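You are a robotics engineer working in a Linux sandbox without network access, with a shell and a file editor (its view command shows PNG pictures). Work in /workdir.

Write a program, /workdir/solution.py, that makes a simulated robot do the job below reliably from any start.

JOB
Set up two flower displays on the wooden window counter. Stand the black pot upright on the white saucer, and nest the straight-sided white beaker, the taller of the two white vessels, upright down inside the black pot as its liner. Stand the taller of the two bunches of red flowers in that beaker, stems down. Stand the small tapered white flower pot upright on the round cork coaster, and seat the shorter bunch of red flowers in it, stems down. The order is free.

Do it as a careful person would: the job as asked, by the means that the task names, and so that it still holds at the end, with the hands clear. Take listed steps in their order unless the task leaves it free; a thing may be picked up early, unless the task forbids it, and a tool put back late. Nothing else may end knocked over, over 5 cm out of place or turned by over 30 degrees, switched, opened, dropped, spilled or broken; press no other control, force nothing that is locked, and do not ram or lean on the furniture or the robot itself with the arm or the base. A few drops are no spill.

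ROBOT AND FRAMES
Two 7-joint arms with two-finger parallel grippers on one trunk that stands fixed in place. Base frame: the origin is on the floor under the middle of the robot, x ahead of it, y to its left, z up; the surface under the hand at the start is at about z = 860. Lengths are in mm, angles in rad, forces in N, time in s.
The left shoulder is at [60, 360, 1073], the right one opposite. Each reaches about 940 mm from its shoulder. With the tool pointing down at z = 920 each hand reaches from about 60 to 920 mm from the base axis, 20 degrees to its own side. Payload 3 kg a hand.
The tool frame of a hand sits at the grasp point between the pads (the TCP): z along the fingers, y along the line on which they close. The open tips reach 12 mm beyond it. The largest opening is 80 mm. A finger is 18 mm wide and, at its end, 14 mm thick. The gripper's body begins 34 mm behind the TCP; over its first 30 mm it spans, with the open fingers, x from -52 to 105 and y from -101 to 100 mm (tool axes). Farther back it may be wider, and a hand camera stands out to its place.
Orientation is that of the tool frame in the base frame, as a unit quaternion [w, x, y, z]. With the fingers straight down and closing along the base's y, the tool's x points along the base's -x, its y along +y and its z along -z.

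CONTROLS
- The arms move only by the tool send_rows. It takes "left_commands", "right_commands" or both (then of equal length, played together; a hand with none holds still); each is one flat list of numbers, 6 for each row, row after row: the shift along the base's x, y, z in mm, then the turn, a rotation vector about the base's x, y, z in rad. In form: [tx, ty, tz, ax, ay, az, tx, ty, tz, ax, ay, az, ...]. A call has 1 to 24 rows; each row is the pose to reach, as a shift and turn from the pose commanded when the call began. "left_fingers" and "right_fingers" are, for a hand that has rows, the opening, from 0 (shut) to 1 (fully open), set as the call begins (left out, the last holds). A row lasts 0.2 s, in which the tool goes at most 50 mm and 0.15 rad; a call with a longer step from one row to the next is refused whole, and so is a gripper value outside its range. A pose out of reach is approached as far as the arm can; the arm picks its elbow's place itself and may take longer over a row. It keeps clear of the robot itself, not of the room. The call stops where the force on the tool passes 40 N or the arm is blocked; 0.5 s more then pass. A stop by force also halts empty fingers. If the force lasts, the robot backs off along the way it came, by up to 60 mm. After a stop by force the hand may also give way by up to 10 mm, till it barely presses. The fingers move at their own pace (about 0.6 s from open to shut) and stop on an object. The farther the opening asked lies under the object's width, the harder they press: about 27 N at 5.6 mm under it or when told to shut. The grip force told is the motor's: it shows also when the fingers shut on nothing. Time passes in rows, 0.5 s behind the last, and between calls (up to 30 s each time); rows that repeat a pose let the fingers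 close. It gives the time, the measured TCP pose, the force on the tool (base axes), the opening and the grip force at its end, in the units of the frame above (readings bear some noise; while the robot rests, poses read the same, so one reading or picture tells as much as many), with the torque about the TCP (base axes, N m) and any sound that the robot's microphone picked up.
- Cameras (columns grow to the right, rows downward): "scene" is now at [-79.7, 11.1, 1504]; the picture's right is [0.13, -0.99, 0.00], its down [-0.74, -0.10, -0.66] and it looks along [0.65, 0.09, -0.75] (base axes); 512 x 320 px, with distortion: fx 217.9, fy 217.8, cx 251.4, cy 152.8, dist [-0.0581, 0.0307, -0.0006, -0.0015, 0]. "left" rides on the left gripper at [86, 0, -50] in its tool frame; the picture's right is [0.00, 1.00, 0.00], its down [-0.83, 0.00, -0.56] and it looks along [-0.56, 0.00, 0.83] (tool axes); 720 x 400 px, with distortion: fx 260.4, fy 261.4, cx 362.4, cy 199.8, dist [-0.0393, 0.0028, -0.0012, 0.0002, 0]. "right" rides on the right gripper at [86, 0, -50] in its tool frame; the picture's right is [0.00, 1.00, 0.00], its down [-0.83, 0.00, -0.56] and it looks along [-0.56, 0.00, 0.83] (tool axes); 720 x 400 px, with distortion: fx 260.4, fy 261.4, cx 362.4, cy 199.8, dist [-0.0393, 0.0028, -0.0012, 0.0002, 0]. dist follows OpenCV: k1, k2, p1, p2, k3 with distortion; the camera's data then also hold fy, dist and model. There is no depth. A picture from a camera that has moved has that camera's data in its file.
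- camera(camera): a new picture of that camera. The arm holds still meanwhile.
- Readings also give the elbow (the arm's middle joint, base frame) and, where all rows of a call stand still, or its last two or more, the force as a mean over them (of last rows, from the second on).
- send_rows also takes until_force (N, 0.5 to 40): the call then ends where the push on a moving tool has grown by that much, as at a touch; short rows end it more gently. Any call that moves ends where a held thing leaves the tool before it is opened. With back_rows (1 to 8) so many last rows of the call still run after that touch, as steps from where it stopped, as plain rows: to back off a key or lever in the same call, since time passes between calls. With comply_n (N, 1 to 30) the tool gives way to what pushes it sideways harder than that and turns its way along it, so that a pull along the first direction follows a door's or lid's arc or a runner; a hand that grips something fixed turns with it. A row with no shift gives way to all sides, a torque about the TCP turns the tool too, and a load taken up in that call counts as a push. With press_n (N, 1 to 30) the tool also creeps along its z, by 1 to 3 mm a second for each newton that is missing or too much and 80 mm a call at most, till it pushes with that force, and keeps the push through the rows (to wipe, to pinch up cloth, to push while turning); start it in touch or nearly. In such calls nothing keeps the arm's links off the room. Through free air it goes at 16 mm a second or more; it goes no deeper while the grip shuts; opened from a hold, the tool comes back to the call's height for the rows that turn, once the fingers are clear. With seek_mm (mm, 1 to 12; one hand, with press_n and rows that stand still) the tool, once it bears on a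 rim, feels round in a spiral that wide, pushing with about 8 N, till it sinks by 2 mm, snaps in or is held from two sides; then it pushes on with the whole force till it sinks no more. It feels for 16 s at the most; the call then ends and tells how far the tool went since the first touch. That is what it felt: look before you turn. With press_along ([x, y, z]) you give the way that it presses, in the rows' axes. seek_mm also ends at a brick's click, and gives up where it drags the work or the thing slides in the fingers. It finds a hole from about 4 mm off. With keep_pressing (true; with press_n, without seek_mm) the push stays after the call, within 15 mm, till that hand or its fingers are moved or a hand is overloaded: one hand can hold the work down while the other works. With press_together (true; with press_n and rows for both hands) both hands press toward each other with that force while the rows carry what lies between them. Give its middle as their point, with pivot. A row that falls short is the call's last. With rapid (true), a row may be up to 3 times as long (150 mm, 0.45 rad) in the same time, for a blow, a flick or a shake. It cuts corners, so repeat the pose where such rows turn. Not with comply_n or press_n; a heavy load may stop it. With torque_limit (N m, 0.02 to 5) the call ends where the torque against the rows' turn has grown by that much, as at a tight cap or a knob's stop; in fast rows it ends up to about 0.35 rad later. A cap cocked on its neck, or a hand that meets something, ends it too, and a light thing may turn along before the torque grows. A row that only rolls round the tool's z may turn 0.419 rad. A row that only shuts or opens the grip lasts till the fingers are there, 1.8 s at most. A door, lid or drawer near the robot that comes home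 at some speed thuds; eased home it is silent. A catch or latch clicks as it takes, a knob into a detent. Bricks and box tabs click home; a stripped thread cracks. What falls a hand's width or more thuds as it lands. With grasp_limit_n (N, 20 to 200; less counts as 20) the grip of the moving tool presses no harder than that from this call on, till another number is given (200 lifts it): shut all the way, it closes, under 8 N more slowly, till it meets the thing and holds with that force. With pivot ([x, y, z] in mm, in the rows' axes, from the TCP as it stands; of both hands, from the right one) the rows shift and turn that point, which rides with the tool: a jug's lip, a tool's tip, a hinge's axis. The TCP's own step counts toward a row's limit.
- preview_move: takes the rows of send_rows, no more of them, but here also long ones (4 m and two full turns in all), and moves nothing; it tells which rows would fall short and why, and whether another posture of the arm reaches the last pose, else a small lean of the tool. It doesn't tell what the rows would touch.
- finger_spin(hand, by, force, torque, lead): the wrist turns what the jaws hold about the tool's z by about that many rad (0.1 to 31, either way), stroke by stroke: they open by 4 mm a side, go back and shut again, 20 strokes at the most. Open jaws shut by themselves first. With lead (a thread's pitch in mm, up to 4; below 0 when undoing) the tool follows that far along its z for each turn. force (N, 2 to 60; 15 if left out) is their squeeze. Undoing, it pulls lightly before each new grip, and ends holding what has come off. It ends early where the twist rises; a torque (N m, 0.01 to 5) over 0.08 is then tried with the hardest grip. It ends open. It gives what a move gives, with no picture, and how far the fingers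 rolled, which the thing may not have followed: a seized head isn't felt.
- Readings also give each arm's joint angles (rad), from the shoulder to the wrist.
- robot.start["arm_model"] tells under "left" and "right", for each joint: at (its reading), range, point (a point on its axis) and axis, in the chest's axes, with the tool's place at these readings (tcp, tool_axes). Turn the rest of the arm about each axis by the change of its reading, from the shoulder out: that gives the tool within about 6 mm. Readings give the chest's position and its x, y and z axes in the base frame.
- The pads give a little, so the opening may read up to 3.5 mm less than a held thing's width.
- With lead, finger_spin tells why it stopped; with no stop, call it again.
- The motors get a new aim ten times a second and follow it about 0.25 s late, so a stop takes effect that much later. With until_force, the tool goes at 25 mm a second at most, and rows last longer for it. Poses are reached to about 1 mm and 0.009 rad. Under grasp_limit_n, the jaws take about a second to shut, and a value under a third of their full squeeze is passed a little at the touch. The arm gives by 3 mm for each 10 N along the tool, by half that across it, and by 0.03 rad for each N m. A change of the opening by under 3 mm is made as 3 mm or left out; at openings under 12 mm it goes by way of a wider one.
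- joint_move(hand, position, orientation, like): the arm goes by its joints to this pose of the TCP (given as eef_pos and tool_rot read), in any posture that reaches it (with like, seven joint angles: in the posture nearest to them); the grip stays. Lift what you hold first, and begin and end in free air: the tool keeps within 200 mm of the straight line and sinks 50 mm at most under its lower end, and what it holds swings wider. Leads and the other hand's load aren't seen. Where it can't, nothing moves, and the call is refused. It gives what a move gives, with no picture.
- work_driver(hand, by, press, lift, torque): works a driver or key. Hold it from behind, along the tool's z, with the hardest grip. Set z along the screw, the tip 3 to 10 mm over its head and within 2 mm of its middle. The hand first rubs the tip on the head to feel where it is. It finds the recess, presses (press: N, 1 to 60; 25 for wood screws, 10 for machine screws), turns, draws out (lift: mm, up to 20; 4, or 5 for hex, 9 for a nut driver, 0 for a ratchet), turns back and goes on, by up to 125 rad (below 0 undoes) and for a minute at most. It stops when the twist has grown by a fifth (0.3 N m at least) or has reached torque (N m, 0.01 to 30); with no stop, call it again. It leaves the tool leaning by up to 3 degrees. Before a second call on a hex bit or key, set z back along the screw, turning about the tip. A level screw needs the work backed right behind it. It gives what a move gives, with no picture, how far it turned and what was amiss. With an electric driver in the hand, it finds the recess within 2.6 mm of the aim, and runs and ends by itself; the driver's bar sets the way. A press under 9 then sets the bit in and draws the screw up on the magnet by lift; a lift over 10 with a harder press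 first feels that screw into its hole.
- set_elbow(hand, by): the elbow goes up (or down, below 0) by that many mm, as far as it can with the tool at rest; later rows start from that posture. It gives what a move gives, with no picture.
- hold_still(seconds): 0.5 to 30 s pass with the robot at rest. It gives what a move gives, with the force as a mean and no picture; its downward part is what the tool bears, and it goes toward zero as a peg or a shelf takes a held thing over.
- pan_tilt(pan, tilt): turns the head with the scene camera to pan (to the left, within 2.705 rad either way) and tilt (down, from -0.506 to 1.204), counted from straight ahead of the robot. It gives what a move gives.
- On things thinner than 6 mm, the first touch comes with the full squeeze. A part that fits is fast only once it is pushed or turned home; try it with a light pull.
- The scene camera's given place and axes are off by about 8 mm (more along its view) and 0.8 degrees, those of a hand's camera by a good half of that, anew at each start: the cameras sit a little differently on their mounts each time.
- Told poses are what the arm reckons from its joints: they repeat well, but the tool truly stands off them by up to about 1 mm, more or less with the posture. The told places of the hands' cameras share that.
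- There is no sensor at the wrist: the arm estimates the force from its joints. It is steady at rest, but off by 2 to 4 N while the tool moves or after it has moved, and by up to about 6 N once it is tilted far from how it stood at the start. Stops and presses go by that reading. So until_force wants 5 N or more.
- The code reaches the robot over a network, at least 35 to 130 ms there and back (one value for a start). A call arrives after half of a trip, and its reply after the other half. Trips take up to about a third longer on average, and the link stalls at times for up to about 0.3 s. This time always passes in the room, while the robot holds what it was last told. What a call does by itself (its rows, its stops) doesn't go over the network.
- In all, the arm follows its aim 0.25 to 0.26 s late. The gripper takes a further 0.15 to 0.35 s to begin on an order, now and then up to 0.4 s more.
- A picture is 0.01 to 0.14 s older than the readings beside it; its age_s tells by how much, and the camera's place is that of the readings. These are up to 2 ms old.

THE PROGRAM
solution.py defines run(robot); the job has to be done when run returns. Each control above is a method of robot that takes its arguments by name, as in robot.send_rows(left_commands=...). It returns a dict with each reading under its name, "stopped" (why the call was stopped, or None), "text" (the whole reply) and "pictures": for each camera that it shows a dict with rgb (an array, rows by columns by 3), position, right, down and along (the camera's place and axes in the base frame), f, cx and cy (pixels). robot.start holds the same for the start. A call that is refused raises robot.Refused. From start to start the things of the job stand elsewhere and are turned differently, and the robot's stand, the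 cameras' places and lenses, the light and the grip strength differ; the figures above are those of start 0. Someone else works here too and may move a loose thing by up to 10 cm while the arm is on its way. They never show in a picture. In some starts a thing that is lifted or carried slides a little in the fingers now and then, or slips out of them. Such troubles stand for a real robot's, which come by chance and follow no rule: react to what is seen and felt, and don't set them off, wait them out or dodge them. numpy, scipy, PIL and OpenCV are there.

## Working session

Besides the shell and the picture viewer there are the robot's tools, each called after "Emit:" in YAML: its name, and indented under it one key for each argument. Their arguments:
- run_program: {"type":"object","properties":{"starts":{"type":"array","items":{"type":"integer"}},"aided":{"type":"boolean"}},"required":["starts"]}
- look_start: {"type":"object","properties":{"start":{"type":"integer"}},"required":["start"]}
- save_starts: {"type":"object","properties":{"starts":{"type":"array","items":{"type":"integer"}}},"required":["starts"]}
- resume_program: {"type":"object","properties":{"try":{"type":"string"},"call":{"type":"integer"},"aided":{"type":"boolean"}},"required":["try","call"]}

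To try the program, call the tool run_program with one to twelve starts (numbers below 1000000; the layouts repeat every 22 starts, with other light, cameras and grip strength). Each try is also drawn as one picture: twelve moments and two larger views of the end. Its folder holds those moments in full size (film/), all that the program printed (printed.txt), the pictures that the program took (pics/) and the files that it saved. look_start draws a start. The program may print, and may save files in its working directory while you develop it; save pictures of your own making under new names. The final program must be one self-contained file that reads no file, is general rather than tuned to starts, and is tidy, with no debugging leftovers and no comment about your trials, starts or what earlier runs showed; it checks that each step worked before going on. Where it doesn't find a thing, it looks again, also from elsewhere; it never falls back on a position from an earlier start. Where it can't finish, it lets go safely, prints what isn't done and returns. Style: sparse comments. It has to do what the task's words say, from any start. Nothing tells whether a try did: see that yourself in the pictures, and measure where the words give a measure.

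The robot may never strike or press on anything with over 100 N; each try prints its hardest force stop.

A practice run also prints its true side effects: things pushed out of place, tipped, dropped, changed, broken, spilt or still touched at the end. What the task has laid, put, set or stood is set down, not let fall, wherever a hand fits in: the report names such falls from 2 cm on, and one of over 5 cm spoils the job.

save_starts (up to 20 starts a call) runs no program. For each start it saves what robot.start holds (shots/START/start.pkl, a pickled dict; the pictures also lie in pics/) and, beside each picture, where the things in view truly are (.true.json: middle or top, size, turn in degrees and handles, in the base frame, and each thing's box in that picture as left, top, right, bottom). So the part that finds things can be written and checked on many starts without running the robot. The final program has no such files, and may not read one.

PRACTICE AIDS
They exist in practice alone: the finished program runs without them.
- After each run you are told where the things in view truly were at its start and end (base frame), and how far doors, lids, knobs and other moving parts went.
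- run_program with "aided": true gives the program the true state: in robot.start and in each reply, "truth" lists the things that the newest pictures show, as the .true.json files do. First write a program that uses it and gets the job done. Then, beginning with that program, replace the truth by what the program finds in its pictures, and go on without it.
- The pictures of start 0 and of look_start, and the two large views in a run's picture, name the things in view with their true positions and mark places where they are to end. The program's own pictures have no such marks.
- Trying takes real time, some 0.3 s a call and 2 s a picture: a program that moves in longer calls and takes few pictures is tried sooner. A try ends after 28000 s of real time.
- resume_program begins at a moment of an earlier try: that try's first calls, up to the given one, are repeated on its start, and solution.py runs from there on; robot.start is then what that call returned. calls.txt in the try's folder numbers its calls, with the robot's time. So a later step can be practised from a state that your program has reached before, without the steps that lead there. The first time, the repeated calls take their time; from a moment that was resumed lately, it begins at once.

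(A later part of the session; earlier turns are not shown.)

View /workdir/dev/v1017.png

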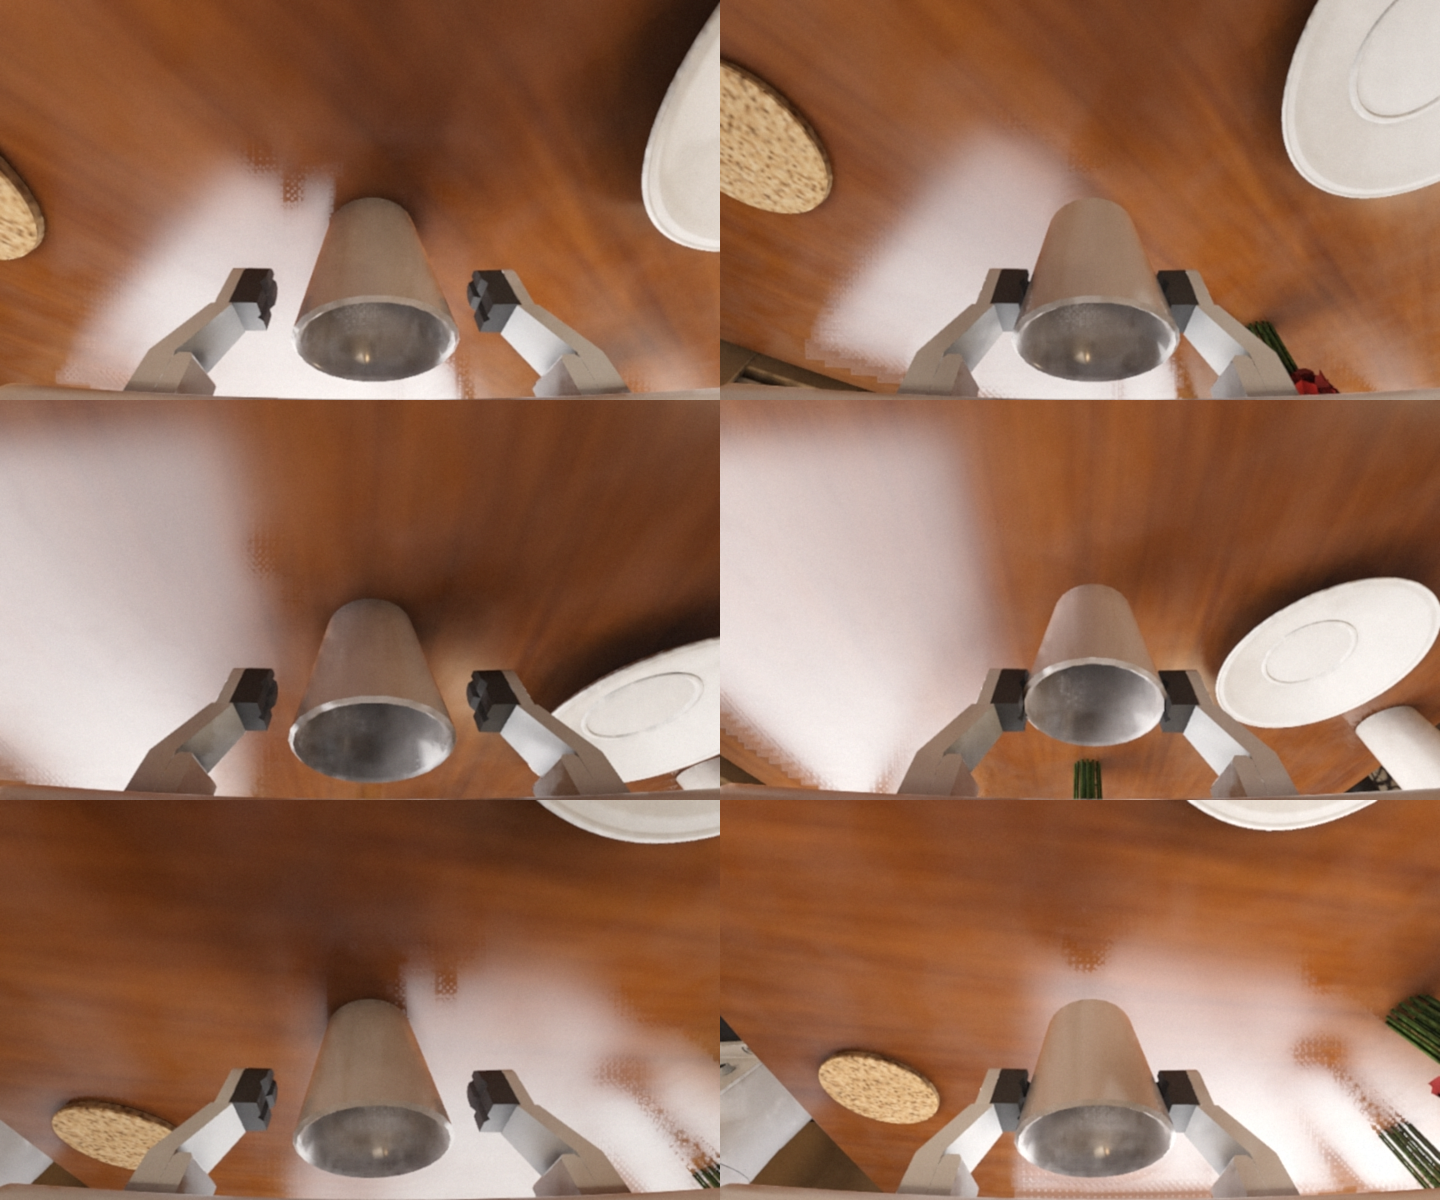

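```bash
cd /workdir && sed -n 1,470p solution.py
```

```text
"""Set up two flower displays: black pot, beaker and tall bunch on the saucer; small pot and short bunch on the coaster.

The things are found by fitting their known shapes to the camera pictures. Each one is then carried by
a planned grasp and path, and every stage is checked by the grip readings and by new pictures.
Lengths are in mm, angles in rad.
"""
from dataclasses import dataclass, replace
from itertools import product

import cv2
import numpy as np
from scipy.linalg import block_diag
from scipy.spatial import Delaunay
from scipy.spatial.transform import Rotation

TABLE = 860.0
X, Y, Z = np.eye(3)
TURN = 2 * np.pi


class Failed(Exception):
    """A stage didn't work; the job looks again and plans anew."""


class Refusal(Failed):
    """The robot refused a call; nothing moved."""


def norm(v):
    return np.linalg.norm(v, axis=-1)


def unit(v):
    return v / np.maximum(norm(v), 1e-9)[..., None]


def spin(axis, angle):
    """Rotation matrices about coordinate axis 0, 1 or 2."""
    angle = np.asarray(angle, float)
    i, j = (axis + 1) % 3, (axis + 2) % 3
    rot = np.zeros(angle.shape + (3, 3))
    rot[..., axis, axis] = 1
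    rot[..., i, i] = rot[..., j, j] = np.cos(angle)
    rot[..., j, i] = np.sin(angle)
    rot[..., i, j] = -np.sin(angle)
    return rot


def turned(rot, v):
    return (rot @ np.asarray(v, float)[..., None])[..., 0]


def inverse(rot):
    return np.swapaxes(rot, -1, -2)


def from_rotvec(v):
    return Rotation.from_rotvec(v).as_matrix()


def to_rotvec(rot):
    return Rotation.from_matrix(rot).as_rotvec()


def swing(start, end):
    """The least rotation that takes one unit vector to another."""
    axis = np.cross(start, end)
    return from_rotvec(unit(axis) * np.arctan2(norm(axis), start @ end))


def level(heading):
    return np.stack([np.cos(heading), np.sin(heading), np.zeros_like(heading)], -1)


def grid(x, y, reach, step):
    """Spots on the counter's plane round (x, y)."""
    steps = np.arange(-reach, reach + 1, step)
    return np.stack(np.meshgrid(x + steps, y + steps, TABLE), -1).reshape(-1, 3)


def in_batches(function, *arrays):
    """Applies the function slice by slice, which bounds the memory that it takes."""
    return np.concatenate([function(*(a[i:i + 400] for a in arrays)) for i in range(0, len(arrays[0]), 400)], -1)


def tool_axes(along, closing):
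    return np.stack([np.cross(closing, along), closing, along], -1)


# ---------------------------------------------------------------- the things

class Part:
    """A convex solid of revolution, given as (height, radius) rings and flattened along y by `squash`."""

    def __init__(self, colour, rings, squash=1.0):
        self.colour, self.squash = colour, squash
        self.fuzz = {"red": 2.5, "green": 1.2, "black": 1.0, "glaze": 1.0}.get(colour, 0.6)
        self.rings = np.array(rings, float)
        steps = np.diff(self.rings, axis=0)
        slopes = np.r_[np.linspace(-np.pi / 2, np.pi / 2, 7), np.arctan2(-steps[:, 1], steps[:, 0])]
        self.normals = np.stack([np.sin(slopes), np.cos(slopes)])
        self.support = (self.rings @ self.normals).max(0)

    def points(self, count, finely=False):
        heights, radii = self.rings.T
        if finely:
            heights = np.linspace(heights[0], heights[-1], int(np.ceil(np.ptp(heights) / 14)) + 1)
            radii = np.interp(heights, *self.rings.T)
        ring = level(np.arange(count) * TURN / count) * [1, self.squash, 1]
        return (radii[:, None, None] * ring + heights[:, None, None] * Z).reshape(-1, 3)

    def distance(self, local):
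        radius = np.hypot(local[..., 0], local[..., 1] / self.squash)
        return (np.stack([local[..., 2], radius], -1) @ self.normals - self.support).max(-1)


class Thing:
    """`pos` is the middle of its foot; `seat` is the height at which another thing stands on or in it.

    Its goal is on the seat of `host`, within `play` (mm to the side, rad of lean).
    """

    def __init__(self, name, parts, seat=0.0, host=None, play=None):
        self.name, self.parts, self.seat, self.host, self.play = name, parts, seat, host, play
        self.height = parts[-1].rings[-1, 0]
        self.radius = max(part.rings[:, 1].max() for part in parts)
        self.round = parts[-1].squash == 1
        self.pos, self.rot = None, np.eye(3)

    @property
    def middle(self):
        return self.pos + self.rot[:, 2] * self.height / 2

    @property
    def lean(self):
        return np.arccos(np.clip(self.rot[2, 2], -1, 1))

    @property
    def goal(self):
        return self.host.pos + self.host.rot[:, 2] * self.host.seat

    @property
    def seated(self):
        if self.pos is None or self.host is None or self.host.pos is None:
            return False
        off = self.pos - self.goal
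        return norm(off[:2]) < self.play[0] and abs(off[2]) < 10 and self.lean < self.play[1]

    @property
    def sunk(self):
        return self.seated and self.host.seat + self.height < self.host.height

    @property
    def done(self):
        return self.seated and self.host.done if self.host else self.pos is not None

    def bears(self, other):
        """Whether the other thing stands on or in this one."""
        wide = self.host is None or self.round and self.radius > other.parts[0].rings[:, 1].max() + 5
        off = other.pos - self.pos
        return wide and max(self.lean, other.lean) < 0.6 and off[2] > -15 and norm(off[:2]) < 0.7 * self.radius

    def points(self, count=24):
        return np.concatenate([part.points(count, True) for part in self.parts])

    def surface(self, count=12):
        return self.pos + self.points(count) @ self.rot.T

    def distance(self, points):
        gap = norm(points - self.middle) - np.hypot(self.radius, self.height / 2)
        near = gap < 60
        local = (points[near] - self.pos) @ self.rot
        gap[near] = np.min([part.distance(local) for part in self.parts], 0)
        return gap


def make_things():
    """The things, each after its host."""
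    saucer = Thing("saucer", [Part("white", [(2, 41), (18.5, 75), (20, 75)])], 6)
    coaster = Thing("coaster", [Part("cork", [(3, 50), (5.5, 50)])], 6)
    small = Thing("small pot", [Part("white", [(0, 20.7), (55.3, 27)])], 5, coaster, (18, 0.12))
    # Its glaze mirrors what is round it; only its mouth looks black.
    black = Thing("black pot", [Part("glaze", [(0, 37.1), (85, 47.6)]), Part("black", [(85, 47.5)])],
                  5, saucer, (12, 0.12))
    beaker = Thing("beaker", [Part("white", [(0.5, 27.8), (70.5, 29)])], 4, black, (14, 0.14))
    head = Part("red", [(50.5, 31), (56, 37.6), (67, 39.3), (78, 36), (89, 26.5), (97, 5)], 0.8)
    short = Thing("short bunch", [Part("green", [(0, 14.8), (48, 15.5)]), head], host=small, play=(14, 0.35))
    head = Part("red", [(110, 47), (120, 51.5), (132, 50), (148, 41.6), (158, 31), (168, 5)], 0.81)
    tall = Thing("tall bunch", [Part("green", [(1.3, 16.7), (110, 18)]), head], host=beaker, play=(18, 0.3))
    return [saucer, coaster, small, black, beaker, short, tall]


@dataclass
class Grip:
    """A tool pose in a thing's frame, the way out of it, and the finger openings that go with it."""
    pos: np.ndarray
    rot: np.ndarray
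    back: np.ndarray
    cost: float
    width: tuple
    free: float = 80.0
    tight: float = 0.0
    short: float = 0.0  # the hand meets the host's rim this far before the thing is down
    keyed: bool = False  # it has to follow the thing's turn about its own axis

    def frame(self, now, planned):
        """The thing's axes as they are now, turned as near to the planned ones as this grip allows."""
        near = swing(planned[:, 2], now[:, 2]) @ planned
        agreement = now[:, 0] @ near[:, 0]
        return now @ spin(2, np.pi * (agreement < 0)) if self.keyed and abs(agreement) < 0.985 else near


def grips(thing, to_host):
    found = []

    def add(pos, along, closing, *rest, **named):
        found.extend(Grip(pos, tool_axes(along, sign * closing), *rest, **named) for sign in (1, -1))

    for heading in np.arange(24) * TURN / 24:
        out, side = level(heading), level(heading + np.pi / 2)

        def leaning(*leans):
            return [(lean, out * np.sin(lean) - Z * np.cos(lean)) for lean in leans]

        if thing.name == "black pot":
            # Pinch the wall, with the pads parallel to its slope.
            normal, up = out * 0.991 - Z * 0.13, Z * 0.991 + out * 0.13
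            for lean in (0, 0.3, -0.3, 0.55, -0.55, 0.8, -0.8):
                add(47.3 * out + 85 * Z - (18 - 14 * abs(lean)) * up, side * np.sin(lean) - up * np.cos(lean), normal,
                    65 * up, 1.5 * lean ** 2, (1.2, 10), free=28)
        elif thing.name == "beaker":
            # No finger fits between it and the black pot, so the fingers spread inside it, by their straight tips.
            for lean, along in leaning(0, 0.25, 0.45, 0.6) if thing.lean < 0.6 else ():
                add((66 + 5 * lean) * Z, along, side, 65 * Z, 4 * lean ** 2, (10, 26), free=6, tight=30)
            for lean, along in leaning(0, 0.4, 0.8, 1.0) if not to_host else ():
                add(50 * Z, along, side, -75 * along, 1.5 * lean ** 2, (50, 63))
        elif thing.name == "small pot":
            for lean, along in leaning(0, 0.3, 0.55, 0.8, 1.0):
                add(40 * Z, along, side, -75 * along, 1.5 * lean ** 2, (43, 57))
        elif thing.name == "tall bunch":
            # Its head is wider than the jaws: take the stems, with the hand just under the head.
            for stand_off, cost in ((6, 0), (9, 1.5), (12, 3.5)):
                add(82 * Z - stand_off * out, out * 0.993 - Z * 0.12, side, -60 * out, cost + 0.5 * out[0] ** 2,
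                    (26, 42), short=12)
        elif thing.name == "short bunch":
            head = thing.parts[1].points(24) - 68 * Z
            width = np.ptp(head @ side)
            for lean, along in leaning(0, 0.25, 0.5, 0.65, 0.8, 0.92) if width < 72 else ():
                stand_off = max(0, (head @ -along).max() - 29.5)
                add(68 * Z - stand_off * along, along, side, -70 * along, 2 * lean ** 2 + 0.35 * (width - 63),
                    (56, 78), keyed=True)
            for lean, along in leaning(1.51) if thing.lean > 0.6 and np.ptp(head @ out) < 68 else ():
                add(38 * Z - 4 * out, along, side, -60 * out, 1, (24, 39), short=24)
    return found


# ---------------------------------------------------------------- the arms

LINKS = np.array([[0, 0, 0], [0, 0, 0], [0, 0, 316], [82.5, 0, 0], [-82.5, 0, 384], [0, 0, 0], [-88, 0, 207]])

# Balls (x, y, z, radius) that cover the right arm's links, by the joint whose frame carries them.
ARM_BALLS = {
    0: [(0, 0, -150, 85), (0, 0, 0, 105)],
    2: [(0, 0, -200, 70), (0, 0, -110, 65), (20, 0, -40, 65)],
    3: [(0, 45, 0, 62), (0, -45, 0, 62), (-50, 0, 60, 65)],
    4: [(0, 0, -270, 62), (0, 0, -200, 60), (0, 45, -145, 55), (0, 80, -75, 50), (0, 75, 0, 58)],
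    5: [(0, 0, 0, 56), (-44, 0, 0, 50), (-88, 0, -42, 50), (-88, 0, 0, 50), (-88, 0, 40, 48)],
}
HAND_BALLS = np.array(
    [(0, 0, -130, 48)] + [(x, y, -130, 34) for x in (-20, 20) for y in (-64, -30, 30, 64)]
    + [(0, y, z, 21) for y in np.linspace(-82, 82, 8) for z in (-70, -97)]
    + [(x, y, -45, 11) for x in (-9, 9) for y in np.linspace(-90, 90, 13)]
    + [(-40, y, z, 14) for y in (-8, 8) for z in (-57, -75)]
    + [(92, y, -66, 21) for y in (-6, 6)] + [(40, 0, -88, 12), (62, 0, -78, 12)], float)
ROUGH_HAND = np.array([(0, -60, -75, 52), (0, 60, -75, 52), (0, -30, -10, 32), (0, 30, -10, 32), (80, 0, -68, 38),
                       (0, 0, -125, 55), (0, -70, -130, 35), (0, 70, -130, 35)], float)
FINGER_BALLS = np.array([(0, 7, 4, 10), (0, 9, -5, 10), (0, 15, -15, 10), (0, 19, -27, 12)], float)


def hand_balls(pos, rot, opening=None):
    """Centres and radii of the hand at these tool poses; without an opening the fingers are left out."""
    balls = HAND_BALLS
    if opening is not None:
        finger = FINGER_BALLS + [0, opening / 2, 0, 0]
        balls = np.concatenate([balls, finger, finger * [1, -1, 1, 1]])
    return pos[..., None, :] + balls[:, :3] @ inverse(rot), balls[:, 3]


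def tool_pose(readings, side):
    rot = Rotation.from_quat(np.roll(readings[side + "_tool_rot"], -1)).as_matrix()
    return np.array(readings[side + "_eef_pos"], float), rot


def camera_axes(picture):
    return np.stack([picture["right"], picture["down"], picture["along"]], 1)


class Arm:
    def __init__(self, start, side):
        model = start["arm_model"][side]
        self.side = side
        self.shoulder = np.add(start["chest position"], model["point"][0])
        self.sign = np.where(np.arange(7) % 2, 1, np.sign(model["axis"][0][2]))
        self.low, self.high = np.array(model["range"]).T
        picture, (pos, rot) = start["pictures"][side], tool_pose(start, side)
        self.camera_pos, self.camera_axes = (picture["position"] - pos) @ rot, rot.T @ camera_axes(picture)

    def frames(self, q):
        angles = np.atleast_2d(q) * self.sign
        pos, rot = np.tile(self.shoulder, (len(angles), 1)), np.eye(3)
        frames = []
        for i in range(7):
            pos = pos + rot @ LINKS[i]
            rot = rot @ spin(1 if i % 2 else 2, angles[:, i])
            frames.append((pos, rot))
        return frames

    def tool(self, q):
        return self.frames(q)[6]

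    def link_balls(self, q):
        frames = self.frames(q)
        centres = [frames[i][0][:, None] + np.array(balls)[:, :3] * [1, self.sign[0], 1] @ inverse(frames[i][1])
                   for i, balls in ARM_BALLS.items()]
        return np.concatenate(centres, 1), np.array([b[3] for balls in ARM_BALLS.values() for b in balls], float)

    def rough_balls(self, q):
        (centres, radii), (pos, rot) = self.link_balls(q), self.tool(q)
        hand = pos[:, None] + ROUGH_HAND[:, :3] @ inverse(rot)
        return np.concatenate([centres, hand], 1), np.r_[radii, ROUGH_HAND[:, 3]]

    def balls(self, q, opening):
        links, hand = self.link_balls(q), hand_balls(*self.tool(q), opening)
        return np.concatenate([links[0], hand[0]], 1), np.concatenate([links[1], hand[1]])

    def postures(self, pos, rot):
        """All postures that reach these tool poses, sampled by the last joint: (pose index, joint angles)."""
        last = np.arange(self.low[6] + 0.15, self.high[6] - 0.15, 0.045) * self.sign[6]
        rot6 = rot[:, None] @ spin(2, -last)
        wrist = turned(inverse(rot6), pos[:, None] - self.shoulder) - LINKS[6]
        upper, fore = LINKS[2] + LINKS[3], LINKS[4]
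        bend = (norm(wrist) ** 2 - upper @ upper - fore @ fore) / (2 * norm(upper) * norm(fore))
        index, k = np.nonzero(np.abs(bend) < 0.988)
        t4 = np.arccos(bend[index, k]) + np.arctan2(upper[0], upper[2]) - np.arctan2(fore[0], fore[2])
        v4, v6 = turned(spin(1, -t4), upper) + fore, wrist[index, k]
        sine = -v6[:, 1] / v4[:, 0]
        ok = np.abs(sine) < 1
        index, k, t4, v4, v6, sine = (a[ok] for a in (index, k, t4, v4, v6, sine))
        found = []
        for t5 in (np.arcsin(sine), np.pi - np.arcsin(sine)):
            t6 = np.arctan2(v4[:, 0] * np.cos(t5), v4[:, 2]) - np.arctan2(v6[:, 0], v6[:, 2])
            r = rot6[index, k] @ spin(1, -t6) @ spin(2, -t5) @ spin(1, -t4)
            for s in (1, -1):
                t1, t3 = np.arctan2(s * r[:, 1, 2], s * r[:, 0, 2]), np.arctan2(s * r[:, 2, 1], -s * r[:, 2, 0])
                t2 = s * np.arccos(np.clip(r[:, 2, 2], -1, 1))
                found.append(np.stack([t1, t2, t3, t4, t5, t6, last[k]], 1) * self.sign)
        q = (np.concatenate(found) - self.low) % TURN + self.low
        ok = (self.slack(q).min(1) > 0.12) & (np.abs(q[:, [0, 2]]).max(1) < 1.9)
        return np.tile(index, 4)[ok], q[ok]

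    def slack(self, q):
        return np.minimum(q - self.low, self.high - q)

    def strain(self, q):
        near_limit = np.maximum(0, 0.45 - self.slack(q)) ** 2
        stretched = np.maximum(0, 1.0 - q[..., 3]) ** 2
        return q ** 2 @ [0.15, 0, 0.5, 0, 0.08, 0, 0.02] + 6 * near_limit.sum(-1) + 6 * stretched

    def follow(self, q, pos, rot=None):
        """The postures along a straight tool move from q, or None where it leaves the arm's range."""
        p0, r0 = (a[0] for a in self.tool(q))
        twist = np.zeros(3) if rot is None else to_rotvec(rot @ r0.T)
        count = int(max(norm(pos - p0) / 15, norm(twist) / 0.1)) + 1
        path = [np.array(q, float)]
        for share in np.arange(1, count + 1) / count:
            q, aim, aim_rot = path[-1].copy(), p0 + share * (pos - p0), from_rotvec(share * twist) @ r0
            for _ in range(12):
                frames = self.frames(q)
                p, r = (a[0] for a in frames[6])
                error = np.r_[(aim - p) / 300, to_rotvec(aim_rot @ r.T)]
                if norm(error) < 1e-3:
                    break
                axes = np.array([f[1][0, :, 1 if i % 2 else 2] for i, f in enumerate(frames)]) * self.sign[:, None]
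                jac = np.c_[np.cross(axes, p - np.array([f[0][0] for f in frames])) / 300, axes]
                q += jac @ np.linalg.solve(jac.T @ jac + 5e-4 * np.eye(6), error)
            else:
                return None
            if self.slack(q).min() < 0.04 or np.abs(q - path[-1]).max() > 0.45:
                return None
            path.append(q)


# ---------------------------------------------------------------- planning

WIDE, TIGHT = 11.0, 6.0
# Route clearances, roomy and then scant: arm to things, arm to its bounds, load to things, load to the counter's edge.
ROUTE_GAPS = (24, 5, 30, -20), (12, -25, 16, -150)
TRUNK = np.array([(-110, 0, z, 90) for z in (900, 1050, 1200, 1350, 1500)], float)
PARKED = np.array([0.0, -0.85, 0.0, 2.05, 0.0, 1.9, 0.0])


def joint_line(a, b):
    return np.linspace(a, b, int(np.abs(b - a).max() / 0.035) + 2)


@dataclass
class Plan:
    """One carry: the joint paths down to the grasp, up from it, down to the goal and away from it."""
    thing: Thing
    host: Thing
    arm: Arm
    grip: Grip
    approach: np.ndarray
    lift: np.ndarray
    cost: float
    goal: np.ndarray
    descent: np.ndarray
    retreat: np.ndarray

    @property
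    def short(self):
        return self.grip.short if self.host else 0.0


class Planner:
    def __init__(self, arms, things):
        self.arms, self.things = arms, things
        self.other = dict(zip(arms, arms[::-1]))
        self.outward = level(np.arange(16) * TURN / 16)
        self.fence = np.full(16, -np.inf)
        self.counter = None
        self.margin = TIGHT
        self.avoided = {}
        self.failed_grasps = []
        self.known_plans = {}
        self.random = np.random.default_rng(0)

    def known(self, but=()):
        return [thing for thing in self.things if thing.pos is not None and thing not in but]

    def widen_fence(self, points, beyond):
        """The arms stay within a fence round these points, tight on the side of the window."""
        reach = (np.array(points) @ self.outward.T).max(0) + beyond + 250 * np.maximum(0, self.outward[:, 1] + 0.3)
        reach[self.outward[:, 0] < -0.1] += 200
        self.fence = np.maximum(self.fence, reach)

    def avoid(self, arm, postures):
        """Have the other arm keep clear of the trunk and of this arm in these postures."""
        centres, radii = arm.rough_balls(np.array(postures))
        self.avoided[self.other[arm]] = (np.r_[centres.reshape(-1, 3), TRUNK[:, :3]],
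                                         np.r_[np.tile(radii, len(centres)), TRUNK[:, 3]])

    def leeway(self, arm, q):
        """The clearance of each posture from the fence, the trunk and the other arm."""
        (centres, radii), (spots, sizes) = arm.rough_balls(q), self.avoided[arm]
        apart = (centres ** 2).sum(-1)[..., None] + (spots ** 2).sum(-1) - 2 * centres @ spots.T
        gap = (np.sqrt(np.maximum(apart, 0)) - sizes).min(-1) - 30
        return (np.minimum(gap, (self.fence - centres @ self.outward.T).min(-1)) - radii).min(-1)

    def room(self, centres, radii, skip=()):
        """The least clearance of each set of balls from the counter and the things."""
        gap = np.where(centres[..., 0] < 120, 500, centres[..., 2] - TABLE + 4)
        for thing in self.known(skip):
            gap = np.minimum(gap, thing.distance(centres))
        return (gap - radii).min(-1)

    def hand_room(self, pos, rot, opening, touched=(), skip=()):
        """As `room`, for the hand; its fingers may touch, and its body may come close to, the things `touched`."""
        gap = self.room(*hand_balls(pos, rot, opening), skip=(*touched, *skip))
```

```bash
cd /workdir && sed -n 470,880p solution.py
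```

```text
        gap = self.room(*hand_balls(pos, rot, opening), skip=(*touched, *skip))
        centres, radii = hand_balls(pos, rot)
        for thing in touched:
            gap = np.minimum(gap, np.where((thing.distance(centres) - radii).min(-1) > 0.5, np.inf, 0))
        return gap

    def arm_room(self, arm, q, opening, touched=(), skip=()):
        return np.minimum(self.room(*arm.link_balls(q), skip=skip),
                          self.hand_room(*arm.tool(q), opening, touched, skip))

    def ranked(self, arm, pos, rot, opening, touched=(), skip=(), near=None):
        """The best postures for each of these tool poses, as (cost, pose index, joint angles)."""
        gap = self.hand_room(pos, rot, opening, touched, skip)
        usable = np.flatnonzero(gap > self.margin)
        index, q = arm.postures(pos[usable], rot[usable])
        if not len(q):
            return []
        index = usable[index]
        links = in_batches(lambda q: np.minimum(self.room(*arm.link_balls(q), skip=skip), self.leeway(arm, q)), q)
        gap = np.minimum(gap[index], links)
        cost = arm.strain(q) + (np.maximum(0, 35 - gap) / 16) ** 2
        if near is not None:
            cost += 0.12 * ((q - near) ** 2).sum(1)
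        order = np.argsort(cost)
        order = order[gap[order] > self.margin]
        first = np.unique(2 * index[order] + (q[order, 4] > 0), return_index=True)[1]
        return [(cost[i], index[i], q[i]) for i in order[np.sort(first)]]

    def clear_move(self, arm, q, shift, opening, touched=(), skip=()):
        path = arm.follow(q, arm.tool(q)[0][0] + shift)
        if path is None or self.leeway(arm, path).min() < 0:
            return None
        return path if self.arm_room(arm, path, opening, touched, skip).min() > self.margin - 1 else None

    def stack(self, point):
        return [thing for thing in self.known() if norm((thing.pos - point)[:2]) < thing.radius * 0.7]

    def rest(self, thing):
        """Raises the thing onto whatever bears it; tells whether that made a difference."""
        seats = [t.pos[2] + t.seat for t in self.known([thing]) if thing.host and t.bears(thing)]
        rise = max(seats, default=0) - thing.pos[2]
        thing.pos = thing.pos + max(rise, 0) * Z
        return rise > 3

    def clashes(self, thing):
        core = 0.7 * thing.surface() + 0.3 * thing.middle
        return any((t.distance(core) < 0).mean() > 0.1 for t in self.known([thing])
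                   if thing.host and t.host and not (t.bears(thing) or thing.bears(t)))

    def set_down(self, arm, thing, grip, goal, near):
        """The best way to stand the held thing at the goal: (cost, goal, descent, retreat), or None."""
        touched = [t for t in self.stack(goal) if t is not thing and t.done]
        if self.room(goal + thing.points(12), 0.0, [thing, *touched]) < 2:
            return None
        foot = goal + grip.short * Z * bool(touched)
        rise = max([40] + [t.pos[2] + t.height + 22 - foot[2] for t in touched])
        yaws = spin(2, np.arange(24) * TURN / 24)
        options = self.ranked(arm, foot + yaws @ grip.pos, yaws @ grip.rot, grip.free, touched, [thing], near)
        for cost, i, q in options[:10]:
            up = self.clear_move(arm, q, rise * Z, grip.free, touched, [thing])
            away = None if up is None else self.clear_move(arm, q, yaws[i] @ grip.back, grip.free, touched, [thing])
            if away is not None:
                return cost, goal, up[::-1], away
        return None

    def carry(self, thing, spot=None):
        """The cheapest plan to take the thing to its host, or to a spot on the counter; None if there is none."""
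        under = [t for t in self.stack(thing.pos) if t is not thing]
        if any(t.host is thing and t.seated for t in self.things):
            return None
        host, goal = (thing.host, thing.goal) if spot is None else (None, spot)
        choices = grips(thing, host is not None)
        if not choices:
            return None
        pos = thing.pos + np.array([g.pos for g in choices]) @ thing.rot.T
        rot = thing.rot @ np.array([g.rot for g in choices])
        picks = []
        for arm in self.arms:
            failures = np.zeros(len(choices))
            for failed_arm, failed_pos, failed_rot in self.failed_grasps:
                failures += (failed_arm is arm) * (norm(pos - failed_pos) < 40) * ((rot * failed_rot).sum((1, 2)) > 2.7)
            for free in {g.free for g in choices}:
                picks += [(cost + choices[i].cost + 2.5 * failures[i], arm, choices[i], q)
                          for cost, i, q in self.ranked(arm, pos, rot, free, [thing, *under])
                          if choices[i].free == free and failures[i] < 3]
        picks.sort(key=lambda pick: pick[0])
        rise = max([45] + [t.pos[2] + t.height + 22 - thing.pos[2] for t in under])
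        best = None
        for count, (cost, arm, grip, q) in enumerate(picks[:250]):
            if best and (cost > best.cost - 0.3 or count > 40):
                break
            away = self.clear_move(arm, q, thing.rot @ grip.back, grip.free, [thing, *under])
            lift = None if away is None else self.clear_move(arm, q, rise * Z, grip.free, under, [thing])
            drop = None if lift is None else self.set_down(arm, thing, grip, goal, q)
            if drop and (not best or cost + drop[0] < best.cost):
                best = Plan(thing, host, arm, grip, away[::-1], lift, cost + drop[0], *drop[1:])
        return best

    def free_spots(self, thing):
        """Three roomy spots on the counter that lie well within reach."""
        spots = grid(*self.counter.mean(0), 500, 20)
        spots = spots[Delaunay(self.counter).find_simplex(spots[:, :2]) >= 0]
        gap = np.min([norm((spots - t.middle)[:, :2]) - t.radius - 30 * (t.host is None)
                      for t in self.known([thing])], 0)
        far = np.min([norm((spots - arm.shoulder)[:, :2]) for arm in self.arms], 0)
        worth = np.minimum(gap, 170) - 0.4 * np.maximum(0, np.abs(far - 620) - 100) - 1e3 * (gap < thing.radius)
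        chosen = []
        while len(chosen) < 3 and worth.max() > -500:
            chosen.append(spots[worth.argmax()])
            worth[norm(spots - chosen[-1]) < 100] = -1e3
        return chosen

    def remembered(self, thing, spot):
        key = (thing, tuple(thing.pos), None if spot is None else tuple(spot), self.margin,
               *(tuple(t.pos) for t in self.known()))
        if key not in self.known_plans and len(self.known_plans) < 400:
            self.known_plans[key] = self.carry(thing, spot)
        return self.known_plans.get(key)

    def is_stuck(self, thing):
        """Whether planning has tried, and always failed, to take the thing from its place straight to its host."""
        plans = [plan for key, plan in self.known_plans.items() if key[:3] == (thing, tuple(thing.pos), None)]
        return bool(plans) and not any(plans)

    def detours(self, wanted):
        """Sets of things that may stop on the counter on their way: none, the stuck ones, then their neighbours."""
        tried, stuck = None, []
        while stuck != tried:
            yield stuck
            tried, stuck = stuck, [thing for thing in wanted if self.is_stuck(thing)]
        others = sorted((t for t in wanted if t not in stuck), key=lambda t: norm(t.pos - (stuck or wanted)[-1].pos))
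        for thing in others[:1] if self.margin == WIDE else others:
            yield stuck[:-1] + [thing]
            if self.margin == TIGHT:
                yield stuck + [thing]

    def sequence(self, wanted, aside):
        """Carries that bring the wanted things to their goals; those in `aside` may first stop on the counter."""
        moves = [(thing, None) for thing in wanted if thing.host.done and not thing.done]
        if not moves:
            return []
        for thing, spot in moves + [(thing, spot) for thing in aside for spot in self.free_spots(thing)]:
            plan = self.remembered(thing, spot)
            if plan:
                before = thing.pos, thing.rot
                thing.pos, thing.rot = plan.goal, plan.arm.tool(plan.descent[-1])[1][0] @ plan.grip.rot.T
                rest = self.sequence(wanted, [t for t in aside if t is not thing])
                thing.pos, thing.rot = before
                if rest is not None:
                    return [plan] + rest
        return None

    def next_carry(self):
        """The first carry of a sequence that finishes the job, else any carry that furthers it, else None."""
        for arm in self.arms:
            self.avoid(arm, [PARKED])
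        self.known_plans = {}
        wanted = [thing for thing in self.known() if thing.host and not thing.done]
        for self.margin in (WIDE, TIGHT):
            for aside in self.detours(wanted):
                plans = self.sequence(wanted, aside)
                if plans:
                    self.margin = TIGHT
                    return plans[0]
        return next(filter(None, (self.carry(thing) for thing in wanted if thing.host.done)), None)

    def route(self, arm, start, goal, opening, held, wanted_gaps):
        """Joint waypoints from start to goal along which the arm and the held thing stay clear, or None."""
        ends, end_rots = arm.tool(np.array([start, goal]))
        skip = [held] if held else []
        load = (held.surface() - ends[0]) @ end_rots[0] if held else np.zeros((1, 3))
        edge = (self.counter @ self.outward[:, :2].T).max(0) if held else 1e4

        def gaps(q):
            pos, rot = arm.tool(q)
            carried = pos[:, None] + load @ inverse(rot)
            return np.stack([self.arm_room(arm, q, opening, skip=skip), self.leeway(arm, q),
                             self.room(carried, 0.0, skip), (edge - carried.mean(1) @ self.outward.T).min(-1)], -1)

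        spare = gaps(np.array([start, goal]))
        spare -= 0.25 * np.abs(spare) + 1

        def free(a, b):
            q = joint_line(a, b)
            need = (spare + 0.15 * norm(arm.tool(q)[0][:, None] - ends)[..., None]).min(1)
            return (gaps(q) > np.minimum(need, wanted_gaps)).all()

        def raised(q, pos):
            paths = [[q]]
            for rise in (45, 100, 170, 250):
                inward = unit((arm.shoulder - pos) * [1, 1, 0]) * rise
                for shift in (rise * Z, rise * Z + inward / 2, inward):
                    path = arm.follow(q, pos + shift)
                    if path is not None and free(q, path[-1]):
                        paths.append([q, path[-1]])
                        break
            return paths

        def shortened(path):
            if len(path) == 1:
                return []
            reached = next((i for i in range(len(path) - 1, 1, -1) if free(path[0], path[i])), 1)
            return [path[reached]] + shortened(path[reached:])

        if free(start, goal):
            return [goal]
        trees = raised(start, ends[0]), raised(goal, ends[1])
        for i, j in sorted(np.ndindex(*map(len, trees)), key=lambda pair: (max(pair), sum(pair))):
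            if free(trees[0][i][-1], trees[1][j][-1]):
                return shortened(trees[0][i] + trees[1][j][::-1])
        for trial in range(1000):
            mine, theirs = trees[trial % 2], trees[1 - trial % 2]
            aim = self.random.dirichlet((1, 1, 0.5)) @ [start, goal, PARKED] + self.random.normal(0, 0.5, 7)
            path = min(mine, key=lambda path: norm(path[-1] - aim))
            q = path[-1] + unit(aim - path[-1]) * self.random.uniform(0.15, 0.9)
            if arm.slack(q).min() > 0.15 and q[3] > 0.6 and free(path[-1], q):
                mine.append(path + [q])
                other = min(theirs, key=lambda path: norm(path[-1] - q))
                if free(q, other[-1]):
                    whole = mine[-1] + other[::-1]
                    return shortened(whole[::-1] if trial % 2 else whole)
        return None

    def viewpoints(self, arm, point, near, slopes, distances, dislike):
        """Postures from which the hand's camera sees the point, the best first."""
        heading, slope, far, sign = (a.ravel() for a in np.meshgrid(
            np.arange(16) * TURN / 16, slopes, distances, (1, -1), indexing="ij"))
        along = level(heading) * np.cos(slope)[:, None] - Z * np.sin(slope)[:, None]
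        right = level(heading + np.pi / 2) * sign[:, None]
        rot = np.stack([right, np.cross(along, right), along], -1) @ arm.camera_axes.T
        eye = point - along * far[:, None]
        pos = eye - rot @ arm.camera_pos
        sight = point - along[:, None] * np.linspace(50, far, 16).T[..., None]
        hiding = [t.distance(sight).min(1) for t in self.known() if norm((t.pos - point)[:2]) > 45]
        extra = (np.maximum(0, 30 - np.min(hiding, 0, initial=100)) / 15) ** 2 + dislike(sight, right)
        extra += 4 * (slope - slopes[0]) ** 2 + np.abs(far - distances[0]) / 80
        extra += (np.maximum(0, 70 - self.hand_room(pos, rot, 80)) / 15) ** 2
        options = [(cost + extra[i], q) for cost, i, q in self.ranked(arm, pos, rot, 80, near=near)]
        return [q for _, q in sorted(options, key=lambda option: option[0])]


# ---------------------------------------------------------------- seeing

COARSE = 3
WORKSPACE = grid(650, 0, 700, 10)
WORKSPACE = WORKSPACE[np.abs(WORKSPACE[:, 0] - 650) < 480]


def ramp(value, zero, one):
    return np.clip((value - zero) / (one - zero), 0, 1)


def colour_measures(colour, r, g, b):
    """From log colours: their likeness to the colour, a measure that falls at its edges, and one that may also rise."""
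    rg, gb = r - g, g - b
    if colour == "white":
        return ramp(rg, 0.36, 0.26) * ramp(gb, 0.3, 0.2) * ramp(g, 4.0, 4.4), (2 * b - 1.5 * r) / 0.3, g / 0.25
    if colour == "cork":
        like = ramp(gb - rg, -0.06, 0.03) * ramp(gb, 0.14, 0.22) * ramp(rg, 0.03, 0.1) * ramp(g, 4.2, 4.6)
        return like, (gb - rg + 0.3 * g) / 0.15, 0 * g
    if colour == "black":
        return ramp(r, 4.8, 4.3) * ramp(rg, 0.55, 0.35), -r / 0.4, 0 * g
    if colour == "glaze":
        return ramp(rg - gb, 0.5, 0.3), -r / 0.25, 0 * g
    if colour == "green":
        return ramp(gb - rg, 0.08, 0.24) * ramp(rg, 0.4, 0.2), (gb - rg) / 0.25, 0 * g
    return ramp(rg - gb, 0.25, 0.45), (rg - gb) / 0.35, 0 * g


def contrast(inside, outside):
    return np.maximum(inside[..., 1] - outside[..., 1], np.abs(inside[..., 2] - outside[..., 2]))


def sample(image, uv, outside):
    flat = uv.reshape(len(uv), -1, 2).astype(np.float32)
    values = cv2.remap(image, flat, None, cv2.INTER_LINEAR, borderValue=outside)
    return values.reshape(uv.shape[:-1] + image.shape[2:])


class Camera:
    """How a camera truly sits on its mount: a shift and a turn from its given place, in its own axes."""

    def __init__(self, shift, turn):
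        self.error = np.zeros(6)
        self.sigma = np.repeat([shift, turn], 3)


class View:
    def __init__(self, camera, picture, robot_balls):
        self.camera, self.picture = camera, picture
        self.given = camera_axes(picture)
        self.log_rgb = np.log(cv2.GaussianBlur(picture["rgb"].astype(np.float32), (0, 0), 0.7) + 8)
        self.aim()
        rows, columns = picture["rgb"].shape[:2]
        self.robot_depth = np.full((rows // COARSE, columns // COARSE), 1e4, np.float32)
        centres, radii = robot_balls
        uv, depth = self.project(centres)
        for i in np.argsort(-depth):
            far = norm(centres[i] - self.eye)
            if depth[i] > 0.4 * far and far > radii[i] + 12:
                size = picture["f"] * radii[i] / depth[i] * np.sqrt(far / depth[i])
                centre = tuple(int(a) for a in uv[i] / COARSE)
                cv2.circle(self.robot_depth, centre, int(size / COARSE + 1), depth[i], -1)

    def aim(self):
        self.eye = self.picture["position"] + self.given @ self.camera.error[:3]
        self.axes = self.given @ from_rotvec(self.camera.error[3:])

    def project(self, points):
        p = self.picture
        local = (points - self.eye) @ self.axes
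        depth = np.maximum(local[..., 2], 0.3 * norm(local) + 1e-6)
        x, y = local[..., 0] / depth, local[..., 1] / depth
        k1, k2, p1, p2, k3 = p["dist"]
        r2 = np.minimum(x * x + y * y, 3)
        gain = 1 + r2 * (k1 + r2 * (k2 + r2 * k3))
        u = x * gain + 2 * p1 * x * y + p2 * (r2 + 2 * x * x)
        v = y * gain + 2 * p2 * x * y + p1 * (r2 + 2 * y * y)
        return np.stack([p["f"] * u + p["cx"], p["fy"] * v + p["cy"]], -1), local[..., 2]

    def measure(self, colour, uv):
        channels = np.moveaxis(sample(self.log_rgb, uv, np.nan), -1, 0)
        return np.nan_to_num(np.stack(colour_measures(colour, *channels), -1))

    def depth_map(self, things):
        """How far off the robot and these things are at each pixel; vessels are open at the top."""
        quads = []
        for thing in things:
            for part in thing.parts:
                uv, depth = self.project(thing.pos + part.points(16, True).reshape(-1, 16, 3) @ thing.rot.T)
                mesh = np.dstack([uv / COARSE, depth])
                beside = np.roll(mesh, 1, 1)
                quads.extend(np.stack([mesh[:-1], beside[:-1], beside[1:], mesh[1:]], 2).reshape(-1, 4, 3))
        image = np.full_like(self.robot_depth, 1e4)
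        for quad in sorted(quads, key=lambda quad: -quad[:, 2].max()):
            if quad[:, 2].min() > 10:
                cv2.fillConvexPoly(image, quad[:, :2].round().astype(np.int32), quad[:, 2].max())
        return cv2.erode(np.minimum(image, self.robot_depth), None)

    @staticmethod
    def in_sight(uv, depth, depth_map):
        return (sample(depth_map, (uv - 1) / COARSE, -1e6) > depth - 3) & (depth > 25)

    def outlines(self, thing, pos, rot, depth_map, count):
        """The outline of each part at each of these poses, as points in space and in the picture."""
        ways = level(np.arange(count) * TURN / count)[:, :2]
        every = np.arange(len(pos))[:, None]
        found, head = [], None
        for part in reversed(thing.parts):
            corners = pos[:, None] + part.points(count * 2 // 3) @ inverse(rot)
            uv, depth = self.project(corners)
            extent = uv @ ways.T
            hull = np.dstack([uv, depth, corners])[every, extent.argmax(1)]
            edges = np.roll(hull, -1, 1) - hull
            lengths = norm(edges[..., :2]) + 1e-9
            ends = lengths.cumsum(1)
            at = ends[:, -1:] * (np.arange(count) + 0.5) / count
            i = (ends[:, None] < at[..., None]).sum(2)
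            points = hull[every, i] + edges[every, i] * (1 - (ends[every, i] - at) / lengths[every, i])[..., None]
            uv, depth = points[..., :2], points[..., 2]
            scale = self.picture["f"] / np.maximum(depth, 20)
            seen = self.in_sight(uv, depth, depth_map)
            if head is None:
                turned_away = (len(part.rings) == 1) & (((self.eye - corners[:, 0]) * rot[:, :, 2]).sum(1) < 0)
                head = extent.max(1) - 1e4 * turned_away[:, None]
                seen &= ~turned_away[:, None]
            else:
                seen &= (uv @ ways.T - head[:, None]).max(2) > 3 * scale
            found.append((part, points[..., 3:], uv, unit(edges[every, i][..., 1::-1]) * [1, -1], scale, seen))
        return found


def likeness(thing, pos, rot, views, depth_maps, slack):
    """How well the thing's outline shows at each pose (0 to 1), and in how many whole views it should show."""
    total, weight = np.zeros(len(pos)), np.zeros(len(pos))
    for view, depth_map in zip(views, depth_maps):
        for part, _, uv, normal, scale, seen in view.outlines(thing, pos, rot, depth_map, 24):
            reach = normal * np.hypot(1.6, np.hypot(slack, part.fuzz) * scale)[..., None]
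            inside, outside = view.measure(part.colour, uv - reach), view.measure(part.colour, uv + reach)
            worth = seen * np.minimum(1, scale / 0.5) / 24 / len(thing.parts)
            total += (worth * inside[..., 0] * np.minimum(contrast(inside, outside), 1)).sum(1)
            weight += worth.sum(1)
    return total / np.maximum(weight, 1e-6), weight


def edge_rows(view, thing, depth_map, reach):
    """Finds the thing's edges near its outline: their offsets and weights, and the slopes by thing and camera."""
    rows = []
    for part, *outline in view.outlines(thing, thing.pos[None], thing.rot[None], depth_map, 60):
        points, uv, normal, scale, seen = (a[0] for a in outline)
        points, uv, normal, scale = points[seen], uv[seen], normal[seen], scale[seen]
        if len(points) < 4:
            continue
        step = max(0.5, 0.3 * part.fuzz * scale.mean())
        span = np.hypot(2.0, np.hypot(reach, 1.5 * part.fuzz) * scale.mean())
        offsets = np.arange(-int(span / step) - 6, int(span / step) + 7) * step
        tangent = normal[:, ::-1] * [1, -1] * max(1, 1.5 * scale.mean())
        lines = uv[:, None] + normal[:, None] * offsets[:, None]
        profile = np.mean([view.measure(part.colour, lines + k * tangent[:, None]) for k in (-1, 0, 1)], 0)
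        fall = contrast(profile[:, 3:-7], profile[:, 7:-3])
        like = profile[:, :-10, 0] * (1 - 0.6 * profile[:, 10:, 0])
        offsets = offsets[5:-5]
        strength = like * np.sqrt(fall) * np.exp(-0.5 * (offsets / span) ** 2)
        near = np.abs(offsets - offsets[strength.argmax(1), None]) < 2.5 * step
        mass = near * fall ** 2 + 1e-12
        offset = (mass * offsets).sum(1) / mass.sum(1)
        weight = ramp(strength.max(1), 0.15, 0.6)

        slope = np.stack([((view.project(points + 0.1 * axis)[0] - view.project(points)[0]) * normal).sum(1) / 0.1
                          for axis in (X, Y, Z)], 1)
        by_thing = np.c_[slope, np.cross(points - thing.pos, slope)]
```

```bash
cd /workdir && sed -n 1170,1246p solution.py; ls dev; ls runs/*/rec.pkl | wc -l; cat dev/mk.sh
```

```text
        self.aim[arm] = (pos, rot)
        if norm(self.tool(arm)[0] - pos) > 6:
            self.aim[arm] = self.tool(arm)
            return "it fell short"
        return None

    def reaches(self, arm, rot, *points):
        """Whether the tool, turned like this, can go straight from point to point."""
        path = [self.joints(arm)]
        for point in points:
            path = arm.follow(path[-1], point, rot)
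            if path is None:
                return False
        return True

    def shift(self, arm, by, **how):
        return self.line(arm, self.aim[arm][0] + by, **how)

    def take_posture(self, arm, q):
        pos, rot = (a[0] for a in arm.tool(q))
        quat = np.roll(Rotation.from_matrix(rot).as_quat(), 1)
        stopped = self.call("joint_move", hand=arm.side, position=pos.tolist(), orientation=quat.tolist(),
                            like=q.tolist())["stopped"]
        self.aim[arm] = self.tool(arm) if stopped else (pos, rot)
        if stopped:
            raise Failed(stopped)

    def follow(self, arm, route):
        q = self.joints(arm)
        for waypoint in route:
            for q in np.linspace(q, waypoint, int(np.ceil((np.abs(waypoint - q).max() - 0.04) / 0.8)) + 1)[1:]:
                try:
                    self.take_posture(arm, q)
                except Refusal:
                    for between in np.linspace(self.joints(arm), q, 5)[1:]:
                        self.take_posture(arm, between)

    def go(self, arm, *goals):
        """Move by the joints to the first of these postures to which there is a free way."""
        planner, held = self.planner, self.held if arm is self.holder else None
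        planner.avoid(planner.other[arm], [self.joints(planner.other[arm])])
        routes = (planner.route(arm, self.joints(arm), goal, self.opening(arm), held, gaps)
                  for gaps in ROUTE_GAPS for goal in goals)
        route = next(filter(None, routes), None)
        if route is None:
            raise Failed(f"no free way for the {arm.side} arm")
        self.follow(arm, route)


# ---------------------------------------------------------------- the job

class Job:
    def __init__(self, robot):
        self.arms = [Arm(robot.start, side) for side in ("left", "right")]
        self.things = make_things()
        self.planner = Planner(self.arms, self.things)
        self.hands = Hands(robot, self.planner)
        self.eyes = Eyes(self.hands, self.planner)
        self.plan = None
        for arm in self.arms:
            for q in (PARKED, self.hands.joints(arm)):
                centres, radii = arm.rough_balls(q)
                self.planner.widen_fence(centres[0, radii < 70], 100)

    def park(self, arm):
        self.hands.go(arm, PARKED)

    def post_camera(self, arm, postures):
        try:
            self.hands.go(arm, *postures[:4])
        except Failed:
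            return False
        if self.hands.opening(arm) < 75:
            self.hands.fingers(arm, 80)
        return True

    def overlook(self, arm, point, views, distances):
__pycache__
base.py
col.py
drop.py
ed.py
hands0.png
hands1.png
hull_short.pkl
hull_tall.pkl
kin.py
m.png
m2.png
m_beaker.png
m_black.png
m_saucer.png
m_short.png
m_small.png
m_tall.png
mk.sh
mont.py
o.txt
o1.txt
o2.txt
ov.py
phys.py
phys2.py
phys3.py
plan_new.txt
plan_old.txt
probe.py
rlib.py
scenes0.png
scenes1.png
solution_024.py
solution_027.py
solution_034.py
spy.py
src
src_v020
src_v021
src_v022
src_v024
src_v027
src_v034
sum.sh
t1.py
t10.py
t11.py
t12.py
t13.py
t14.py
t15.py
t16.py
t17.py
t2.py
t3.py
t4.py
t5.py
t6.py
t7.py
t8.py
t9.py
tmem.py
tplan.py
tplan2.py
v1017.png
vlib.py
58
#!/bin/bash
cd /workdir; cat dev/src/{a_geometry,b_plan,c_vision,d_motion,e_job}.py "$@" > solution.py; python -m pyflakes solution.py 2>/dev/null; python -c "import ast;ast.parse(open('/workdir/solution.py').read())"
```

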